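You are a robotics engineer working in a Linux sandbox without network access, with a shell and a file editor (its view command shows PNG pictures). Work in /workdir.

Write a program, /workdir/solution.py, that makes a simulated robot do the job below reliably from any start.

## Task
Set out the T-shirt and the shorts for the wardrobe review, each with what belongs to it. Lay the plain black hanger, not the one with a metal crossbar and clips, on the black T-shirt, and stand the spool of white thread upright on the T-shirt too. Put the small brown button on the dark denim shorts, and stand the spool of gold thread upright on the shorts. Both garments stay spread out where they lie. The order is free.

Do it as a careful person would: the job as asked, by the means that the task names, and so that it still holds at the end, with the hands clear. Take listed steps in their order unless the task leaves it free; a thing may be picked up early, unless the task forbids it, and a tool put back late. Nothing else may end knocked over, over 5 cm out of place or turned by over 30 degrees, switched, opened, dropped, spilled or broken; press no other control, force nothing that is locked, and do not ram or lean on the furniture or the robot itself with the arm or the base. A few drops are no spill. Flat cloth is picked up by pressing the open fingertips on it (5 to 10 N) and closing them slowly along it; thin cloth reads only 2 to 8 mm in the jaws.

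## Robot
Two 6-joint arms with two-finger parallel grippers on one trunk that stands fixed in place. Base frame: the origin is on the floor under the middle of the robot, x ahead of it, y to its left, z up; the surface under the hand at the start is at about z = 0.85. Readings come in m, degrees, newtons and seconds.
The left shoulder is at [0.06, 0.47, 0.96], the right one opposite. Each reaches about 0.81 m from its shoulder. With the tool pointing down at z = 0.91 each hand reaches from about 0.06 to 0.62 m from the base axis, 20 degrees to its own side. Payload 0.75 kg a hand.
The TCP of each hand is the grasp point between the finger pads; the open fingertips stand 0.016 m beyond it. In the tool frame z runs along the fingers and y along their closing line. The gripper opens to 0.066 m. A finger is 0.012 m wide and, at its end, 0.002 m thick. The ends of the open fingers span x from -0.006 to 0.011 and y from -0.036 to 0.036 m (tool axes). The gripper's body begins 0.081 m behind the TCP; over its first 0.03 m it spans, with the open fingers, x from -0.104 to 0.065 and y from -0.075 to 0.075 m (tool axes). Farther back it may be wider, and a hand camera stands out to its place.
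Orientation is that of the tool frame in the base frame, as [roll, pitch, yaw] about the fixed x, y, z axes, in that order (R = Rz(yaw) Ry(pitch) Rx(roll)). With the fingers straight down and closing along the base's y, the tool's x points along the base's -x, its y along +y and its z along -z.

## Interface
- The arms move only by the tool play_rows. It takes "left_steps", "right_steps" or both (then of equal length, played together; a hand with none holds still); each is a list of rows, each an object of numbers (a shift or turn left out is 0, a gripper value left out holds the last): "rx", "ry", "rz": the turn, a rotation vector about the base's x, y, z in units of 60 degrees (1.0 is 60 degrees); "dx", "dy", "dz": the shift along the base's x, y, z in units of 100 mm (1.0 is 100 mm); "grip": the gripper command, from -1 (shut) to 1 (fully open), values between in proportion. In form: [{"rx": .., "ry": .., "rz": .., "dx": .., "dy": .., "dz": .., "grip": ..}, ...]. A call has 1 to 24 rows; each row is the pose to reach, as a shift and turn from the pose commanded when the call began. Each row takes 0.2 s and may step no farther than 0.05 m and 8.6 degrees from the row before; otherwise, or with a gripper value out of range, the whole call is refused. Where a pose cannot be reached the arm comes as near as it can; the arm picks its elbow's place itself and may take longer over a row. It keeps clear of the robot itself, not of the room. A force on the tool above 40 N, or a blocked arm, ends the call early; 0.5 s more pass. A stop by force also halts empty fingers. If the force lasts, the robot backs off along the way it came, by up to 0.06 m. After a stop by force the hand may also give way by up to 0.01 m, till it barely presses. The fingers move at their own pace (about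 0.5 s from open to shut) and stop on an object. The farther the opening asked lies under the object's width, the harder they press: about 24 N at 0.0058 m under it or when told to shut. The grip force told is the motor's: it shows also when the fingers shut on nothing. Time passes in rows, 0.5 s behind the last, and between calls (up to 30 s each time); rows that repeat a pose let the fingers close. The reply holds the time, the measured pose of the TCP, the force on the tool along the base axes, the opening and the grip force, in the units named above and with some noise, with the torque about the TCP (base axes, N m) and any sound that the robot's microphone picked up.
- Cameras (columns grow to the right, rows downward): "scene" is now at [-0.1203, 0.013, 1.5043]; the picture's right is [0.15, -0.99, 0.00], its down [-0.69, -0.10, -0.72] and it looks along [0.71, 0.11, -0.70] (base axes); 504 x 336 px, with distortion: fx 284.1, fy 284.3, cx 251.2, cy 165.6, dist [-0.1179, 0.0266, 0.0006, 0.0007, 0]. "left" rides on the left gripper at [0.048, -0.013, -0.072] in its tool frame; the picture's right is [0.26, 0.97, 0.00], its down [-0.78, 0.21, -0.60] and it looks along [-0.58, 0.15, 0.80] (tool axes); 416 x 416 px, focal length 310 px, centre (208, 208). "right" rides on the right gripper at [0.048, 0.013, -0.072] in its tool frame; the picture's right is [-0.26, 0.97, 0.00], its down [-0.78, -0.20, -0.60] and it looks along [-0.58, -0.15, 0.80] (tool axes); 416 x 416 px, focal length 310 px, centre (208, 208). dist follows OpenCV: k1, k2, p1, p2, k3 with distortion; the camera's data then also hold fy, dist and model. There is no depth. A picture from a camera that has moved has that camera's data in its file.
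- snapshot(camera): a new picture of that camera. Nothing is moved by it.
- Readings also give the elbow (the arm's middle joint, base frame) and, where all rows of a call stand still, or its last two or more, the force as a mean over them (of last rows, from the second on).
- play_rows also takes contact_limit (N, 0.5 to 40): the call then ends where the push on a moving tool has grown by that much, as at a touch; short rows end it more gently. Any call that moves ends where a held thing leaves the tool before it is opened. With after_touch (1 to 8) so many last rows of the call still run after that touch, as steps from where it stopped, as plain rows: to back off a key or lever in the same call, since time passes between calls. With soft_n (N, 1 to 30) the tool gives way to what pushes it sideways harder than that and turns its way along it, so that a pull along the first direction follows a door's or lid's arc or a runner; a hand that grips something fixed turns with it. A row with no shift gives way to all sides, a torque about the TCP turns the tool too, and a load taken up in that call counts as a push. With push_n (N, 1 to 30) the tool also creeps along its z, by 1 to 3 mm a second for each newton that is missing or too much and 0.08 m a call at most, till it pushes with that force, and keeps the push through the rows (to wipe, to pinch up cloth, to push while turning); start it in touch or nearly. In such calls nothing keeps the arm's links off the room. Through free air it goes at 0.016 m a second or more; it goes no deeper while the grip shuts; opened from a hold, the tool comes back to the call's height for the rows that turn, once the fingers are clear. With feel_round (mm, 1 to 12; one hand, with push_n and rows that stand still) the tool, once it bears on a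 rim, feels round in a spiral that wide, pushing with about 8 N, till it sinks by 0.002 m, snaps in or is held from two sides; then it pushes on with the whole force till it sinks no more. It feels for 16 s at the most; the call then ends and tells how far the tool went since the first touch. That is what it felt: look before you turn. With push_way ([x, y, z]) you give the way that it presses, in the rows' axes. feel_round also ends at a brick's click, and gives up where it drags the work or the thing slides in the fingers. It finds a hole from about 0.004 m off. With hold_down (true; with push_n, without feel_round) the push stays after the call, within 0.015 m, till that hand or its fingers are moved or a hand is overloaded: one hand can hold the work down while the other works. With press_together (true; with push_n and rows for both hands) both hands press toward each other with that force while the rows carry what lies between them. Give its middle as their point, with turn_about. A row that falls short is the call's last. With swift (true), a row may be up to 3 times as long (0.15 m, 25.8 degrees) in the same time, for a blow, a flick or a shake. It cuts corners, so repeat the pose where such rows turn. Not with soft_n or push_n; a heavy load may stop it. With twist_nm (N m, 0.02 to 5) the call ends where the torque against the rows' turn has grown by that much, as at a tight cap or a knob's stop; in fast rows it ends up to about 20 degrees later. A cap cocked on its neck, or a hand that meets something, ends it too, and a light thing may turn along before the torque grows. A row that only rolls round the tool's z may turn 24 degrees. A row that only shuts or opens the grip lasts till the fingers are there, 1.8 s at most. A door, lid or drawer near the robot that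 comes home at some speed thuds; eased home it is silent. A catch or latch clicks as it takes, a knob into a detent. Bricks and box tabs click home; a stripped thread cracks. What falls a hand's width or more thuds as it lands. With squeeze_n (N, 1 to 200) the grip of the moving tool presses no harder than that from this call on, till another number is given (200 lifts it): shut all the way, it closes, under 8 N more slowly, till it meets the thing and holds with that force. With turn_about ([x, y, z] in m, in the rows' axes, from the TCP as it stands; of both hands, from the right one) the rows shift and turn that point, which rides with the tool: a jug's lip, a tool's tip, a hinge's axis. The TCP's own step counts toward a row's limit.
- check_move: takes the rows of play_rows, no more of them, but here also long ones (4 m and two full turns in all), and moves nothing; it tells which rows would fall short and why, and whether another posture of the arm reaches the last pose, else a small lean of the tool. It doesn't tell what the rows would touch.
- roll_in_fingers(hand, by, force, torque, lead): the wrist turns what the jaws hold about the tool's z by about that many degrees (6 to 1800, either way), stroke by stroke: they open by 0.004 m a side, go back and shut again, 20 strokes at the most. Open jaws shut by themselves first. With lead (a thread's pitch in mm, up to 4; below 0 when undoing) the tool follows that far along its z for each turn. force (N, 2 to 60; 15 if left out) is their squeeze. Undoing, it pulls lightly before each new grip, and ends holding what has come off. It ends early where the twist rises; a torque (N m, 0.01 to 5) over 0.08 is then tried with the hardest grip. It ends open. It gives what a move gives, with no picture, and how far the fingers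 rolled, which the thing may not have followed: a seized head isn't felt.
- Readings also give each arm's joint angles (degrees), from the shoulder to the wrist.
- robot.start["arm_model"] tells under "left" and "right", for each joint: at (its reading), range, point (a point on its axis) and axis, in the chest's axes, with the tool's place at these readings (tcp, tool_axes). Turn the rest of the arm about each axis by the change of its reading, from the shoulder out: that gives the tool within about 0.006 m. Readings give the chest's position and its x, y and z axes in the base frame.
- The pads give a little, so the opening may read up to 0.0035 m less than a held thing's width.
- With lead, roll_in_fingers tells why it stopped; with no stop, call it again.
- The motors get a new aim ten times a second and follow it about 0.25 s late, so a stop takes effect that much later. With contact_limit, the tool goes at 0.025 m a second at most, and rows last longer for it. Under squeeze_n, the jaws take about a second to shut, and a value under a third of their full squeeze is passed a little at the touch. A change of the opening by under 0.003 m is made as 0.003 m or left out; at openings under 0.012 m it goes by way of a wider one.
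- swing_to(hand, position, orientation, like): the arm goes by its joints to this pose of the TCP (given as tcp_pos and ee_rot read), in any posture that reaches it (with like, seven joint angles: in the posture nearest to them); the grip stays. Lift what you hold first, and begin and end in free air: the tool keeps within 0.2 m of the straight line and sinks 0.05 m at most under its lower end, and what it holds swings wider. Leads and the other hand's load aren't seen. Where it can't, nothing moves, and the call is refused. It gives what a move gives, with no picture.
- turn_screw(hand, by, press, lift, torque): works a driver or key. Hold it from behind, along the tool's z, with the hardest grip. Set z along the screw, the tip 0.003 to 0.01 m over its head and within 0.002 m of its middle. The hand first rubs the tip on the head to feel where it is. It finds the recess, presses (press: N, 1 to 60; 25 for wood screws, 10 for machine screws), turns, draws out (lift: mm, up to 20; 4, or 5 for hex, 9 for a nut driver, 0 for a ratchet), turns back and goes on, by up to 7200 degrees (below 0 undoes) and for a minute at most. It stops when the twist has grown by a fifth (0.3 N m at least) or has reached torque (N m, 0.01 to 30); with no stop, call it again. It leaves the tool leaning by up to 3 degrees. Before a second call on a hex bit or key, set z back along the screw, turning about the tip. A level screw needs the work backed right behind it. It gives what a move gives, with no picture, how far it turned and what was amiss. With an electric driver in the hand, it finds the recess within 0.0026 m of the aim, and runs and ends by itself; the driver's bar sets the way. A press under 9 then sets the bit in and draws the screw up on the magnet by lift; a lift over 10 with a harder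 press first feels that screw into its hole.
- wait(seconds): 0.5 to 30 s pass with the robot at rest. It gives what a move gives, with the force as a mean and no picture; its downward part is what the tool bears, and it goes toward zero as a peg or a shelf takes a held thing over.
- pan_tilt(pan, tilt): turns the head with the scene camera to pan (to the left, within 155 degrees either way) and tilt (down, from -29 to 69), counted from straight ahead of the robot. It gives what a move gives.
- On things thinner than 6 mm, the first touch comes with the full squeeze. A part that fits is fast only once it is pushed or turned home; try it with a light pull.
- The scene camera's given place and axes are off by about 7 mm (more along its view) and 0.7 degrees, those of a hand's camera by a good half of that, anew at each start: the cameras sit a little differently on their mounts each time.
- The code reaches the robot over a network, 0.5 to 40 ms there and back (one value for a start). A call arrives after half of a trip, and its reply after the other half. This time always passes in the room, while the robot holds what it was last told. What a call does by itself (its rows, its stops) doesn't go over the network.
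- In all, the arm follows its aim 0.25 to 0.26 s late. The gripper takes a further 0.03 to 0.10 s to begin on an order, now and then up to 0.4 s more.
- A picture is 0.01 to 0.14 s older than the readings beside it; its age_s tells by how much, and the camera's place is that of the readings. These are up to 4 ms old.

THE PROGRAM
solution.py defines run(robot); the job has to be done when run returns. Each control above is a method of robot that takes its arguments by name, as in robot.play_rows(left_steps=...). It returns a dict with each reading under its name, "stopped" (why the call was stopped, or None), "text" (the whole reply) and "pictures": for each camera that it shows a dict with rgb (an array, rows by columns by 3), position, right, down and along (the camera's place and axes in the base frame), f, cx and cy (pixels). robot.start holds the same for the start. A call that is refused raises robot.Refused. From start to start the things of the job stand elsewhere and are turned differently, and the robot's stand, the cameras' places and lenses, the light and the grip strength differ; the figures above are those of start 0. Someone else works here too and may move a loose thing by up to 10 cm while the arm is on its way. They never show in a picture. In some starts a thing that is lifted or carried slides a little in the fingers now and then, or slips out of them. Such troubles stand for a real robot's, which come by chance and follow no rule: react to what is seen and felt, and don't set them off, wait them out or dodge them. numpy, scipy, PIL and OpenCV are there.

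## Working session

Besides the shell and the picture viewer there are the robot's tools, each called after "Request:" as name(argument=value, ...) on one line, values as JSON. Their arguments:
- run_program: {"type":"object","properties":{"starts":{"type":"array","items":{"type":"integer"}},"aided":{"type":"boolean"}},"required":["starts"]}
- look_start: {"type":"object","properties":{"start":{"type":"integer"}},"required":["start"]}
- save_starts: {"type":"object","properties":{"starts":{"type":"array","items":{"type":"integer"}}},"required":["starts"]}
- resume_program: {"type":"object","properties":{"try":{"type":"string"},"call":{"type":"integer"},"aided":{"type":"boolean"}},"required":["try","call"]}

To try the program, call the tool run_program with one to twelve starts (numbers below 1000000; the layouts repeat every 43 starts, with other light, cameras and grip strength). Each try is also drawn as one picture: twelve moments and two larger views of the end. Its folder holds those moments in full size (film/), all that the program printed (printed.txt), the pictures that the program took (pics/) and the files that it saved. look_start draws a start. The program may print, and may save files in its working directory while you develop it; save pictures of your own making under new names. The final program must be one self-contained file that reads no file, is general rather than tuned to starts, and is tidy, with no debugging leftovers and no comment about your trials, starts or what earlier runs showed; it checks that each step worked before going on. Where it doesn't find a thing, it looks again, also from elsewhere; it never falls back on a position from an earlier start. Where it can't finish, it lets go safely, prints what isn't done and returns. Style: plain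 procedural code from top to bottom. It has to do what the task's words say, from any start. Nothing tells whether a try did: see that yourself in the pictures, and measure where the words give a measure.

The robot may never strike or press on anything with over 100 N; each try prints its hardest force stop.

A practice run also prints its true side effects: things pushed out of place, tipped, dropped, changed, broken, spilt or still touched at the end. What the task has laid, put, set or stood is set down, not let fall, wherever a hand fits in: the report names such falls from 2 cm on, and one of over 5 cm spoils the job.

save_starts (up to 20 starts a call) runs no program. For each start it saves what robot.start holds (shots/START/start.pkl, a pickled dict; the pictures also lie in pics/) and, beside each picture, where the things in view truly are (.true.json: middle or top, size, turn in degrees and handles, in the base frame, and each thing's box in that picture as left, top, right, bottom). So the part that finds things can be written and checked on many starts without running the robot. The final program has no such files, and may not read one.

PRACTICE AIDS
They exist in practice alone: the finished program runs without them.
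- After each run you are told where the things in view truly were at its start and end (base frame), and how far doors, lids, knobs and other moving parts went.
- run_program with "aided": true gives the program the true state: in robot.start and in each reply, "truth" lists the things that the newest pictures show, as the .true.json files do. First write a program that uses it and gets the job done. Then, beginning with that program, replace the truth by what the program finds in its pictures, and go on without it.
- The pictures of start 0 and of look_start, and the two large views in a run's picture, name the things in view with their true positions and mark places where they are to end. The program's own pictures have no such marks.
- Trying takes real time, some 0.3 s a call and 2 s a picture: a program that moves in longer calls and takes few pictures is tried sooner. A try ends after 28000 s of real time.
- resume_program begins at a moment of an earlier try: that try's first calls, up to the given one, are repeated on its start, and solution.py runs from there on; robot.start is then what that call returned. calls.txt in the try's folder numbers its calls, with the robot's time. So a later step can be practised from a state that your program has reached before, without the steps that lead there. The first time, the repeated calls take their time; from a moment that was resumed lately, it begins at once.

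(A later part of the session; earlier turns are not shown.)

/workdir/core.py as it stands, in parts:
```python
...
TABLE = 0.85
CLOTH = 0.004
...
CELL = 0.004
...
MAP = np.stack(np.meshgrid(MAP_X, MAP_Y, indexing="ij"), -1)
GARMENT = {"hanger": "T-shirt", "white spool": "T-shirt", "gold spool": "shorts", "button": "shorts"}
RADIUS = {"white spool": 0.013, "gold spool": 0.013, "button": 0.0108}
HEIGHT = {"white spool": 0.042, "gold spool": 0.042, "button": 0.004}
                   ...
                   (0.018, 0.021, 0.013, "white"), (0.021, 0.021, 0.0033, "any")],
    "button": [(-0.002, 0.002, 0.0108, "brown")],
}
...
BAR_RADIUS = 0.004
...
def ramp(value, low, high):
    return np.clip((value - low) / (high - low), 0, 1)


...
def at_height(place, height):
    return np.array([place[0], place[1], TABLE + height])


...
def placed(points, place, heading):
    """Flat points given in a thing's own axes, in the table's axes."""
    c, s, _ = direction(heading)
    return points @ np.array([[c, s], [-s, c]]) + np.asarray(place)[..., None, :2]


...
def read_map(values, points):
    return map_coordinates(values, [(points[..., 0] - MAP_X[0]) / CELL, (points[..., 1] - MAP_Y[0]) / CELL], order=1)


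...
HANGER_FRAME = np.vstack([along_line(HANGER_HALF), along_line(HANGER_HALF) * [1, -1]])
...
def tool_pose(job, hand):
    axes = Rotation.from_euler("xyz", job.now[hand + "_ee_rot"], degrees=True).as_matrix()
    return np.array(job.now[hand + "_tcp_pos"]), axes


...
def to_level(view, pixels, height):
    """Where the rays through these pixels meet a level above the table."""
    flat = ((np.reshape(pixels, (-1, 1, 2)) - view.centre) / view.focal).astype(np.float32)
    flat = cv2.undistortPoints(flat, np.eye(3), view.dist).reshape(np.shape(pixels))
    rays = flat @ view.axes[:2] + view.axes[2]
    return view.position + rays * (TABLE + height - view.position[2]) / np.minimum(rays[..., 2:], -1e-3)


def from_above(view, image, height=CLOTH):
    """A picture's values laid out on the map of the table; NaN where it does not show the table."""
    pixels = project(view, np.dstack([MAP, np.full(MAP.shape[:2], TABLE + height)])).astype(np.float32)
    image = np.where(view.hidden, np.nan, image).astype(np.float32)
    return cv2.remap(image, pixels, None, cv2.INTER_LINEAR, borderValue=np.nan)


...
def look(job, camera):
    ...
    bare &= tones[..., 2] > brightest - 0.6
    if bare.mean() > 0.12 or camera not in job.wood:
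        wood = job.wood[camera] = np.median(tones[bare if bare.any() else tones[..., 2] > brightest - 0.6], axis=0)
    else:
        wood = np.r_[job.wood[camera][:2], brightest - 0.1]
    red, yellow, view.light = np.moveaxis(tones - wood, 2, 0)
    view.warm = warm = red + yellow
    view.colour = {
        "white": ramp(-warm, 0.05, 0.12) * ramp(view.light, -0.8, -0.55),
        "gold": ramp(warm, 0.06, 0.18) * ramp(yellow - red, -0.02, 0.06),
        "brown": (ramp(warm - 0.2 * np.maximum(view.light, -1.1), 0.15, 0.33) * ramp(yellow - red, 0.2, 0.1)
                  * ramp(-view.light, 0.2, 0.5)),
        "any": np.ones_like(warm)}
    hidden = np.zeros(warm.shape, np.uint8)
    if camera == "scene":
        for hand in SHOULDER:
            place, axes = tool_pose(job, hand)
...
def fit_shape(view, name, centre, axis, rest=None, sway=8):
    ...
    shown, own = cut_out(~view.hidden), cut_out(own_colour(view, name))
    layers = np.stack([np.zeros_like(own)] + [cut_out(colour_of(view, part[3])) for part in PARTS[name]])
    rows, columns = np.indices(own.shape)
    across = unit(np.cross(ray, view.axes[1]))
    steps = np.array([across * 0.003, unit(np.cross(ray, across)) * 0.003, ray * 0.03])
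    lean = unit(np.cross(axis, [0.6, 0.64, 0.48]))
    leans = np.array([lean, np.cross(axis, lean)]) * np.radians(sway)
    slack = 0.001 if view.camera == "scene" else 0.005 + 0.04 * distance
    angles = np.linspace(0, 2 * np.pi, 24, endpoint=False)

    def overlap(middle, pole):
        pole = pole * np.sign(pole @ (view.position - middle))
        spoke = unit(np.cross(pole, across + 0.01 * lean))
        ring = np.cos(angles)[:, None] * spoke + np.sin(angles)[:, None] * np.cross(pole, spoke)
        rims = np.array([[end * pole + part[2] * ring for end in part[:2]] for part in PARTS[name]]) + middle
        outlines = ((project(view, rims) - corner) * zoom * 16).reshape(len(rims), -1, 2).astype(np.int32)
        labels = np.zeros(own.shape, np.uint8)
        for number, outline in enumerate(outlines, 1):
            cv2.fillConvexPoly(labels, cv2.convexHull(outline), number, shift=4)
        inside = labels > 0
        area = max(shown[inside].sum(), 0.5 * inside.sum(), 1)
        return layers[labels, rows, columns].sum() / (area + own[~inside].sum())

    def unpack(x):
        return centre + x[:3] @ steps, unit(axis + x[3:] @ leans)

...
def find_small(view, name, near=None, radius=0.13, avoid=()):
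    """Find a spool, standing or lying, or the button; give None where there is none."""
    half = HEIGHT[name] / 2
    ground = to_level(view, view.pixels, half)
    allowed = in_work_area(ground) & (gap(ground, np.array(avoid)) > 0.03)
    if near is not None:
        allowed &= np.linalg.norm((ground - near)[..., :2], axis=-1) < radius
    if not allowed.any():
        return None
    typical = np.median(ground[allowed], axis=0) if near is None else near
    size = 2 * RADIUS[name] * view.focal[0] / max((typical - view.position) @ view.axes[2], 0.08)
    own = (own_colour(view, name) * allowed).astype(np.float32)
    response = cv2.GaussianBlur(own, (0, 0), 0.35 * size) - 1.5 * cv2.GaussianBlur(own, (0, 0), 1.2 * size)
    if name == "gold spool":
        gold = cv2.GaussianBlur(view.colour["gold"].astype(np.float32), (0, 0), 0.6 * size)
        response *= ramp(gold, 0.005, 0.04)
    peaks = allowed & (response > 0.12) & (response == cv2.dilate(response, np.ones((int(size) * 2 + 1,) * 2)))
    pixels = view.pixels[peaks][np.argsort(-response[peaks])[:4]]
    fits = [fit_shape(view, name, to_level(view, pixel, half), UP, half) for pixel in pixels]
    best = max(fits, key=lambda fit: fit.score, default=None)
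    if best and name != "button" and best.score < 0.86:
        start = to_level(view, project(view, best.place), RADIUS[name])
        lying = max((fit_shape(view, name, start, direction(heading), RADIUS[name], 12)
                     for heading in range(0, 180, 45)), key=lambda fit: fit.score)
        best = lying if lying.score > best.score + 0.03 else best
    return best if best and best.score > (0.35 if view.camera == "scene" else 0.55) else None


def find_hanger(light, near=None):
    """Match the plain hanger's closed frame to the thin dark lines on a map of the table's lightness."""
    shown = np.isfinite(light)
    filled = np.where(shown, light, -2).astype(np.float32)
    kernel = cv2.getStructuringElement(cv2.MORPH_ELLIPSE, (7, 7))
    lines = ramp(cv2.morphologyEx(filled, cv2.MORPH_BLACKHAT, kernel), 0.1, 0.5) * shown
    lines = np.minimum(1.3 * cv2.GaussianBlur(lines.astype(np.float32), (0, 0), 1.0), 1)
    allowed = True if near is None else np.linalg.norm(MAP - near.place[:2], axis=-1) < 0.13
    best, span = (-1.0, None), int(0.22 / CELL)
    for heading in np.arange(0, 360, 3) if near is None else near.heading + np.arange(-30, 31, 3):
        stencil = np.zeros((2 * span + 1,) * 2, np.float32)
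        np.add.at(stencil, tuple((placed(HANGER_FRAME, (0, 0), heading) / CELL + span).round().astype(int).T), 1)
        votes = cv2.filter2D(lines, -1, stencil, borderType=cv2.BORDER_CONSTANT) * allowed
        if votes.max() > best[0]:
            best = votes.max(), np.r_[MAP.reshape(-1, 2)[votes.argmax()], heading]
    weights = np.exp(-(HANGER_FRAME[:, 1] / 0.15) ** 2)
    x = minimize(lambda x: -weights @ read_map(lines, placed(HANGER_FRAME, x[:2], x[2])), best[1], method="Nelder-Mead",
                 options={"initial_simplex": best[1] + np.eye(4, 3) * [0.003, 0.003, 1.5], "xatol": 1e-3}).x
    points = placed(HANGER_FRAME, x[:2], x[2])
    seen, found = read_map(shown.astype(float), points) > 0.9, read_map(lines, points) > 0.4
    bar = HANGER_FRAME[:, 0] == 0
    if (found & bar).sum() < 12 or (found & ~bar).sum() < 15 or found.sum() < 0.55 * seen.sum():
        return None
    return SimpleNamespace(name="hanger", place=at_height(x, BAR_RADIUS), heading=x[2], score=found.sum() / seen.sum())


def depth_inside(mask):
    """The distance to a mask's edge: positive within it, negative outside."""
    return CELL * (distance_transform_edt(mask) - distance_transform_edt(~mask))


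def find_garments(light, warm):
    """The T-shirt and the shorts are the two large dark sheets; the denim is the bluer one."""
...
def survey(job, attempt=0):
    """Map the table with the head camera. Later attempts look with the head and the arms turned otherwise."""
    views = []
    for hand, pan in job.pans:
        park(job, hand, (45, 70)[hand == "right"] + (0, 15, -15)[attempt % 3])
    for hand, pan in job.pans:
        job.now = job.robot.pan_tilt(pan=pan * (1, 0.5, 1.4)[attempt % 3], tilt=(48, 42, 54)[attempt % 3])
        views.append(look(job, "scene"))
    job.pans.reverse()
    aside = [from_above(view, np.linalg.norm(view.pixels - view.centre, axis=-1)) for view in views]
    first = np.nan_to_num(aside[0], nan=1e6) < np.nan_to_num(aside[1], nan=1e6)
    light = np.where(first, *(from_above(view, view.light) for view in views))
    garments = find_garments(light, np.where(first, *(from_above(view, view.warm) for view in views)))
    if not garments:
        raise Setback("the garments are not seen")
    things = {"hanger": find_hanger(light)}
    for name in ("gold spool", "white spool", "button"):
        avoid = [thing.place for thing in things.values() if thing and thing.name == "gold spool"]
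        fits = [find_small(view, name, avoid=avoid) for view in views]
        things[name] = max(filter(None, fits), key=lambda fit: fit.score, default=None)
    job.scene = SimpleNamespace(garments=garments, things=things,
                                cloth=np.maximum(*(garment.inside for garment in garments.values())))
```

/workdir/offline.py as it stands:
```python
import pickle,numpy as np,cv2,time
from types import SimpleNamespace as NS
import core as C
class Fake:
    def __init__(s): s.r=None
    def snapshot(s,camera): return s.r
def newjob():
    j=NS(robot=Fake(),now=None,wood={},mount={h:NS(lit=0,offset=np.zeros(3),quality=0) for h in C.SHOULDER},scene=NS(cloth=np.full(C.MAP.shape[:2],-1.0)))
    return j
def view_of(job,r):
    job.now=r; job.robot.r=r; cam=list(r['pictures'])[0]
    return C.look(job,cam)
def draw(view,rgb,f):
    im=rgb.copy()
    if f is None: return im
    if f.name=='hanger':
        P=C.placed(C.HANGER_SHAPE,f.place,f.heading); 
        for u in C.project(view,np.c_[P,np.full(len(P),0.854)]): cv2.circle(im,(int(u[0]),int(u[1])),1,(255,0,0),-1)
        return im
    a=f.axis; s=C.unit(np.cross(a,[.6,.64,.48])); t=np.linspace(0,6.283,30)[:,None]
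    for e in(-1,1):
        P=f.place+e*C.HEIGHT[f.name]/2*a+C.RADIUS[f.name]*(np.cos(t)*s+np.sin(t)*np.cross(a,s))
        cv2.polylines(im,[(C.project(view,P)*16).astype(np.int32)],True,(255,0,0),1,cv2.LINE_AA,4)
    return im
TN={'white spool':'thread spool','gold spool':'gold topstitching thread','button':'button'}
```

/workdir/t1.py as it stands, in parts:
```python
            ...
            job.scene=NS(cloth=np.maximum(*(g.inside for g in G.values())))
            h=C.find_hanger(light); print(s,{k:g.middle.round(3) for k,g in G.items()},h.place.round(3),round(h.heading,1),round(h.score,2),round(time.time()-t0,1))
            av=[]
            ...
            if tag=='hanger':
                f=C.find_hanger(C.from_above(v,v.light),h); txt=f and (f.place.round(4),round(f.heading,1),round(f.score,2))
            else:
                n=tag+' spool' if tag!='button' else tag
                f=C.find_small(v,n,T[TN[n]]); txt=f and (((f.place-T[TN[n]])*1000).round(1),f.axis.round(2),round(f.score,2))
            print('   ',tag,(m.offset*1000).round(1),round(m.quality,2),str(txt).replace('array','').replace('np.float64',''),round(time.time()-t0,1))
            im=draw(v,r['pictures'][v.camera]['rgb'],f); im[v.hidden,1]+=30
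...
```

View /workdir/tmp/a.png

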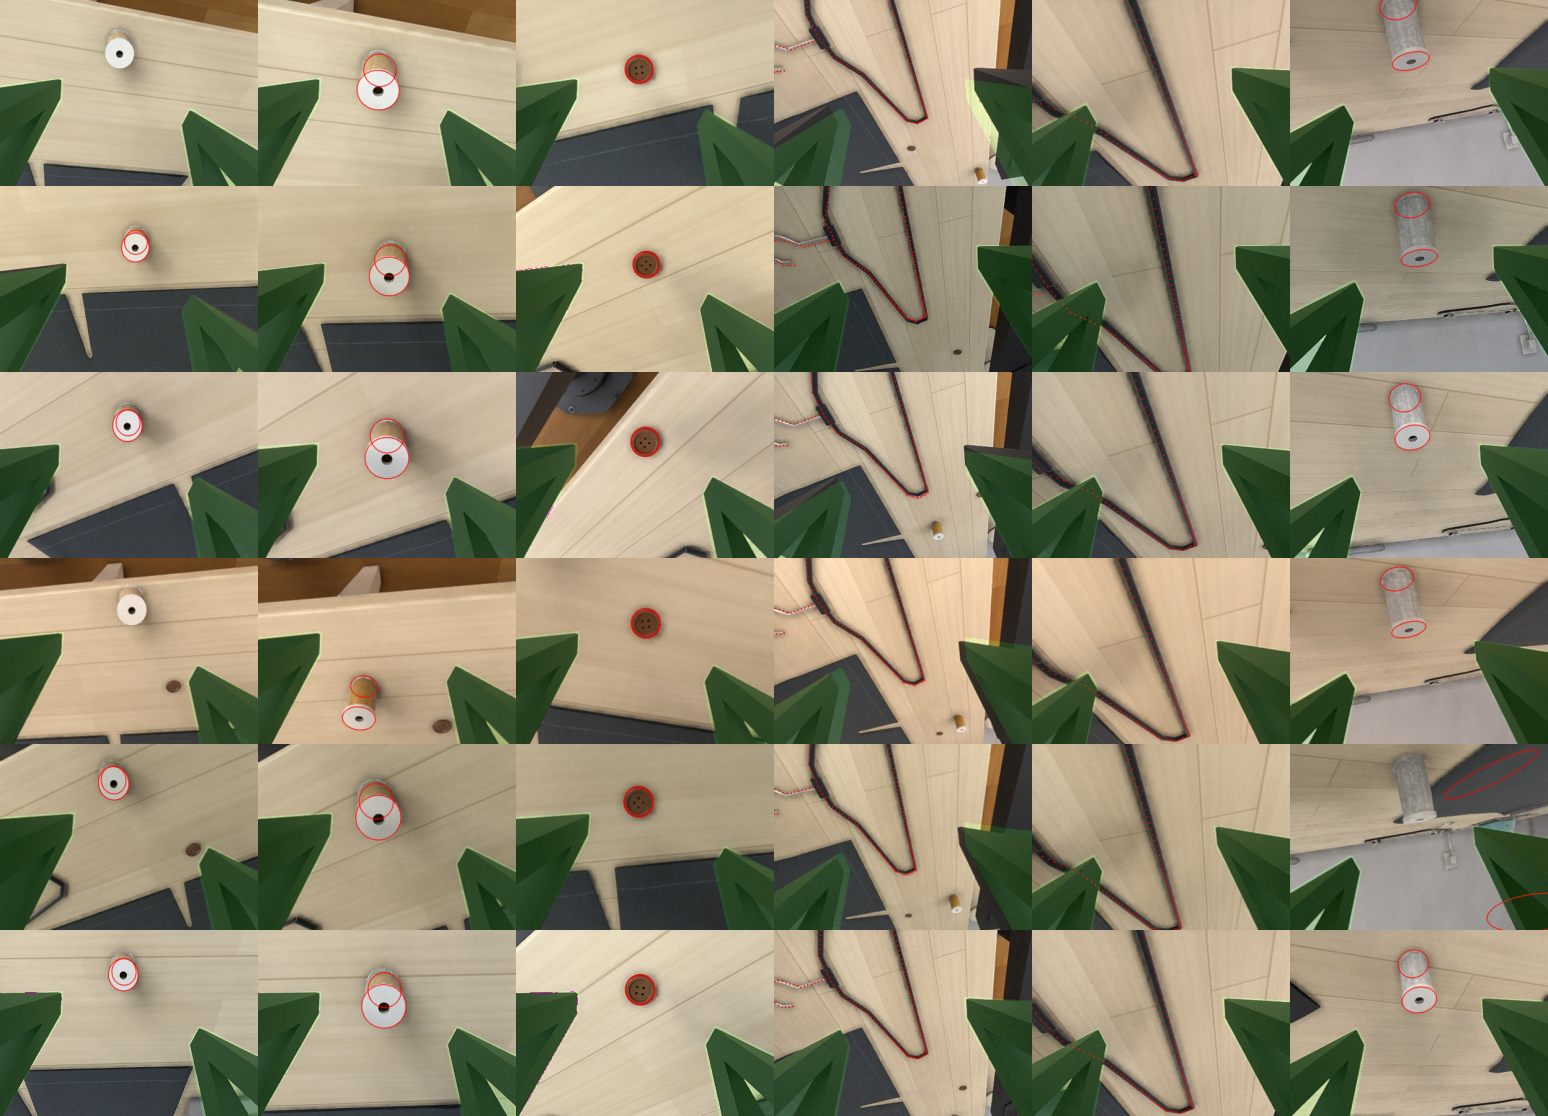

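```bash
cd /workdir; python3 - <<'EOF'
s=open('core.py').read()
s=s.replace('"button": 0.0108}','"button": 0.0105}').replace('(-0.002, 0.002, 0.0108, "brown")','(-0.002, 0.002, 0.0105, "brown")')
s=s.replace('ramp(-warm, 0.05, 0.12) * ramp(view.light, -0.8, -0.55)','ramp(-warm, 0.05, 0.12) * ramp(view.light + 1.5 * warm, -1.0, -0.8)')
s=s.replace('''end * pole + part[2] * ring for end''','''end * pole + (part[2] - pen) * ring for end''')
s=s.replace('''    angles = np.linspace(0, 2 * np.pi, 24, endpoint=False)
''','''    angles = np.linspace(0, 2 * np.pi, 24, endpoint=False)
    pen = RADIUS[name] / (size * zoom)
''')
s=s.replace("return centre + x[:3] @ steps,","return centre + np.clip(x[:3], -12, 12) @ steps,")
s=s.replace("response *= ramp(gold, 0.005, 0.04)","response *= ramp(gold, 0.002, 0.012)")
old=s[s.index('def find_hanger'):s.index('def depth_inside')]
new='''def find_hanger(light, eye, near=None):
    """Match the plain hanger's closed frame to the thin dark lines on a map of lightness seen from `eye`."""
    shown = np.isfinite(light)
    filled = np.where(shown, light, -2).astype(np.float32)
    kernel = cv2.getStructuringElement(cv2.MORPH_ELLIPSE, (7, 7))
    lines = ramp(cv2.morphologyEx(filled, cv2.MORPH_BLACKHAT, kernel), 0.1, 0.5) * shown
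    lines = cv2.GaussianBlur(lines.astype(np.float32), (0, 0), 1.0)
    allowed = True if near is None else np.linalg.norm(MAP - near.place[:2], axis=-1) < 0.13
    best, span = (-1.0, None), int(0.22 / CELL)
    for heading in np.arange(0, 360, 3) if near is None else near.heading + np.arange(-30, 31, 3):
        stencil = np.zeros((2 * span + 1,) * 2, np.float32)
        np.add.at(stencil, tuple((placed(HANGER_FRAME, (0, 0), heading) / CELL + span).round().astype(int).T), 1)
        votes = cv2.filter2D(lines, -1, stencil, borderType=cv2.BORDER_CONSTANT) * allowed
        if votes.max() > best[0]:
            best = votes.max(), np.r_[MAP.reshape(-1, 2)[votes.argmax()], heading]

    def on_map(x):
        """The frame at a place and heading, raised and leaned a little for the camera's errors, as mapped."""
        points = placed(HANGER_FRAME, x[:2], x[2])
        height = TABLE + BAR_RADIUS + x[3] + HANGER_FRAME @ x[4:]
        return eye[:2] + (points - eye[:2]) * ((TABLE + CLOTH - eye[2]) / (height - eye[2]))[:, None]

    x = np.r_[best[1], 0, 0, 0]
    seen = read_map(shown.astype(float), on_map(x)) > 0.9
    if seen.sum() < 30:
        return None
    slack = np.array([0.01, 0.08, 0.08]) * (0.1 if near is None else 1)
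    for blur in (3.0, 1.5, 0.3):
        image = cv2.GaussianBlur(lines, (0, 0), blur) * np.hypot(blur, 1.2)
        simplex = x + np.eye(7, 6) * [0.005, 0.005, 1.5, *(0.4 * slack)]
        x = minimize(lambda x: 0.01 * np.sum((x[3:] / slack) ** 2) - read_map(image, on_map(x)[seen]).mean(), x,
                     method="Nelder-Mead", options={"initial_simplex": simplex, "xatol": 0.01, "fatol": 1e-4}).x
    found, bar = seen & (read_map(lines, on_map(x)) > 0.3), HANGER_FRAME[:, 0] == 0
    if (found & bar).sum() < 12 or (found & ~bar).sum() < 15 or found.sum() < 0.55 * seen.sum():
        return None
    return SimpleNamespace(name="hanger", place=at_height(x, BAR_RADIUS + x[3]), heading=x[2],
                           score=found.sum() / seen.sum(), lean=x[4:])


'''
s=s.replace(old,new).replace('find_hanger(light)}','find_hanger(light, views[0].position)}')
open('core.py','w').write(s)
t=open('t1.py').read().replace('C.find_hanger(light)','C.find_hanger(light,v.position)').replace('v.light),h)','v.light),v.position,h)').replace('round(f.heading,1),round(f.score,2))\n','round(f.heading,1),round(f.score,2),f.lean.round(2))\n')
open('t1.py','w').write(t)
EOF
python3 t1.py | sed 's/np.float64//g; s/array//g; s/np.float32//g; s/[()]//g' | grep -v True_ | cut -c1-130 | awk '{$2="";$3="";$4="";print}'
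cat > t2.py <<'EOF'
from offline import *
O=[]
for i in range(20):
    s=pickle.load(open(f'shots/{i}/start.pkl','rb')); job=newjob()
    for h in('left','right'):
        r=dict(s); r['pictures']={h:s['pictures'][h]}
        v=view_of(job,r); m=job.mount[h]
        if m.quality>0.6:
            ax=C.tool_pose(job,h)[1]; O.append(np.r_[v.axes@ax@m.offset*1000,m.quality,h=='left'])
O=np.array(O)
for k in(0,1): print(k,(O[:,4]==k).sum(),O[O[:,4]==k].mean(0).round(2),O[O[:,4]==k].std(0).round(2))
EOF
python3 t2.py
```

```text
1    'T-shirt': [ 0.525, -0.438]} [0.348 0.007 0.854] -0.9 0.99 0.4
gold    1.0 [ 5.2, -6.2, 5.1], [-0.2 , -0.02, 0.98], 0.73 0.5
gold    1.0 [ 3.8, -3.6, 1.1], [-0.06, -0.01, 1. ], 0.86 0.2
button    1.0 [-0.6, -6.1, -1.8], [ 0.01, -0.01, 1. ], 0.95 0.1
button    1.0 [ 1.8, -4.6, -3.1], [ 0.03, -0.01, 1. ], 0.95 0.1
hanger    0 [ 0.3619, -0.0324, 0.8524], 2.9, 1.0, [-0.01, -0.03] 0.2
hanger    0.85 [ 0.3653, -0.036 , 0.8541], 3.5, 0.99, [-0.02, -0.01] 0.2
white    0.99 [-1.6, -7.3, -7.7], [-0. , 0.03, 1. ], 0.96 0.2
white    0.99 [ 1.2, -4.9, -5.3], [0.02, 0.05, 1. ], 0.96 0.1
2    'T-shirt': [ 0.55 , -0.571]} [ 0.358 -0.114 0.854] 0.0 1.0 0.4
gold    0 [10.8, 4. , 2.3], [-0.17, -0.02, 0.99], 0.86 0.2
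gold    0.88 [7.2, 0.8, 1.2], [-0.1 , -0.06, 0.99], 0.84 0.4
button    1.0 [12. , -2.6, -2.3], [0.02, 0.01, 1. ], 0.95 0.2
button    1.0 [ 7.9, -4.9, -2.7], [ 0.03, -0.02, 1. ], 0.95 0.1
hanger    0.69 [ 0.3586, -0.0924, 0.8549], -1.8, 1.0, [-0.02, 0.02] 0.1
hanger    0.95 [ 0.3613, -0.08 , 0.8524], -2.9, 1.0, [-0.03, 0. ] 0.2
white    0.95 [ 4.2, -0.3, 6.6], [-0.01, -0.05, 1. ], 0.95 0.1
white    0.95 [ 3.6, -1.6, 5.5], [ 0.01, -0.05, 1. ], 0.96 0.1
4    'T-shirt': [ 0.551, -0.552]} [ 0.361 -0.101 0.854] 0.4 1.0 0.4
gold    0.59 [ 5.7, -3.8, 2.9], [-0.17, 0.09, 0.98], 0.88 0.2
gold    0.95 [ 2.3, -3.1, 0.9], [-0.01, 0.01, 1. ], 0.87 0.2
button    0.95 [ 2.5, -4.4, -1.7], [ 0.03, -0.01, 1. ], 0.92 0.1
button    0.95 [ 1.8, -4.7, -1.4], [ 0.03, -0. , 1. ], 0.91 0.1
hanger    0 [ 0.3597, -0.1222, 0.8479], 2.6, 1.0, [-0.03, -0.06] 0.2
hanger    0.87 [ 0.3626, -0.1278, 0.8522], 3.2, 0.99, [-0.03, -0.02] 0.2
white    ] 0.99 [-2.8, -6.9, -2.6], [-0.01, 0.03, 1. ], 0.96 0.1
white    ] 0.99 [ 0.2, -4.3, -1.9], [-0.03, 0.02, 1. ], 0.97 0.1
7    'T-shirt': [ 0.546, -0.468]} [ 0.366 -0.01 0.854] -1.2 1.0 0.4
gold    1.0 [3.8, 1.2, 5.2], [-0.18, 0. , 0.98], 0.57 0.5
gold    1.0 [ 60.4, -29.6, -1. ], [ 0., -0., 1.], 0.9 0.3
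button    1.0 [ 1.5, 0.2, -2.3], [-0., 0., 1.], 0.94 0.1
button    1.0 [ 2.6, 0.2, -2.7], [ 0.02, -0.02, 1. ], 0.95 0.1
hanger    0 [ 0.3694, -0.0201, 0.8494], 2.0, 1.0, [-0.02, -0.04] 0.2
hanger    0.86 [ 0.3661, -0.0329, 0.8536], 2.3, 0.99, [-0.01, -0.02] 0.2
white    ] 1.0 [ 2.2, -7.2, -7.1], [-0.01, 0.03, 1. ], 0.95 0.2
white    ] 1.0 [ 4.7, -5.4, -5. ], [-0.03, 0.02, 1. ], 0.96 0.1
8    'T-shirt': [ 0.571, -0.49 ]} [ 0.382 -0.019 0.854] -1.1 1.0 0.4
gold    0.84 [-10.1, -18.1, 5.1], [-0.12, 0.08, 0.99], 0.9 0.2
gold    ] 1.0 [ -5.3, -11.1, 0.7], [-0.05, 0.09, 0.99], 0.85 0.4
button    ] 1.0 [ -3.3, -18.3, -0.3], [ 0.01, -0.02, 1. ], 0.95 0.1
button    ] 1.0 [ -1.1, -10.2, -1.4], [ 0.01, -0.01, 1. ], 0.96 0.1
hanger    0 [ 0.3671, -0.0138, 0.8487], -3.4, 1.0, [-0.03, -0.04] 0.2
hanger    -0.9] 0.91 [ 0.3628, -0.018 , 0.8523], -2.7, 1.0, [-0.03, -0.03] 0.2
white    -0.9] 1.0 [-3.9, 1.6, -1.7], [0.03, 0.01, 1. ], 0.9 0.1
white    -0.9] 1.0 [-8.7, -2.1, 1.9], [0.75, 0.58, 0.3 ], 0.63 0.4
11    'T-shirt': [ 0.551, -0.586]} [ 0.358 -0.121 0.854] -0.1 1.0 0.4
gold    0.99 [ 4.9, -6.9, 2.5], [-0.16, 0.01, 0.99], 0.89 0.2
gold    0.99 [ 4.2, -3.9, 0.9], [-0.1, 0. , 1. ], 0.84 0.3
button    0.99 [-2. , -7.1, -0.3], [0. , 0.01, 1. ], 0.96 0.1
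button    0.99 [-0.1, -5.2, -1.5], [ 0.02, -0.03, 1. ], 0.95 0.1
hanger    0.67 [ 0.3611, -0.1059, 0.8509], 1.2, 1.0, [-0.02, -0.02] 0.2
hanger    ] 0.96 [ 0.3623, -0.1033, 0.8499], 0.7, 0.99, [-0.04, -0.01] 0.2
white    ] 0.96 [ 1. , -0.4, 1.6], [-0. , 0.01, 1. ], 0.96 0.1
white    ] 0.96 [ 2. , -0.4, 0.8], [-0.02, 0.01, 1. ], 0.97 0.1
0 18 [2.1  2.96 4.21 0.85 0.  ] [2.26 2.47 5.36 0.07 0.  ]
1 16 [-0.8   2.45  1.18  0.8   1.  ] [1.83 2.22 4.42 0.07 0.  ]
```

```bash
cd /workdir; cat > t3.py <<'EOF'
from offline import *
rows=[]
for s,tg,idx in ((8,'white',1),(7,'gold',0),(1,'gold',1)):
    L=pickle.load(open(f'runs/005_start{s}/log.pkl','rb')); job=newjob(); k=0
    for tag,r in L:
        if tag=='survey':
            v=view_of(job,r); light=C.from_above(v,v.light); G=C.find_garments(light,C.from_above(v,v.warm))
            job.scene=NS(cloth=np.maximum(*(g.inside for g in G.values())))
        if tag in('gold','white','button','hanger'):
            v=view_of(job,r)
            if tag==tg:
                if k==idx:
                    g=lambda a:np.dstack([np.clip(a*255,0,255).astype('u1')]*3)
                    rows.append(np.hstack([x[:170,110:310] for x in[r['pictures'][v.camera]['rgb'],g(v.colour['white']),g(v.colour['gold']),g(.5+2*v.warm),g(1+v.light/1.5)]]))
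                    print(job.wood[v.camera])
                    if s==8: print(v.warm[60,150:290:10].round(2),v.light[60,150:290:10].round(2),sep='\n')
                k+=1
cv2.imwrite('tmp/a.png',cv2.resize(np.vstack(rows),None,fx=1.3,fy=1.3)[:,:,::-1])
EOF
python3 t3.py
```

```text
[0.0876174  0.17515087 4.9374595 ]
[ 0.02  0.04 -0.02 -0.18 -0.17 -0.16 -0.14 -0.15  0.04 -0.21 -0.32 -0.3
 -0.29 -0.3 ]
[-0.05 -0.1  -0.18 -0.14  0.01 -0.03 -0.12 -0.18 -0.12 -0.88 -0.8  -0.81
 -0.76 -0.68]
[0.13137507 0.19495106 5.2147083 ]
[0.06466436 0.15537596 5.270527  ]
```

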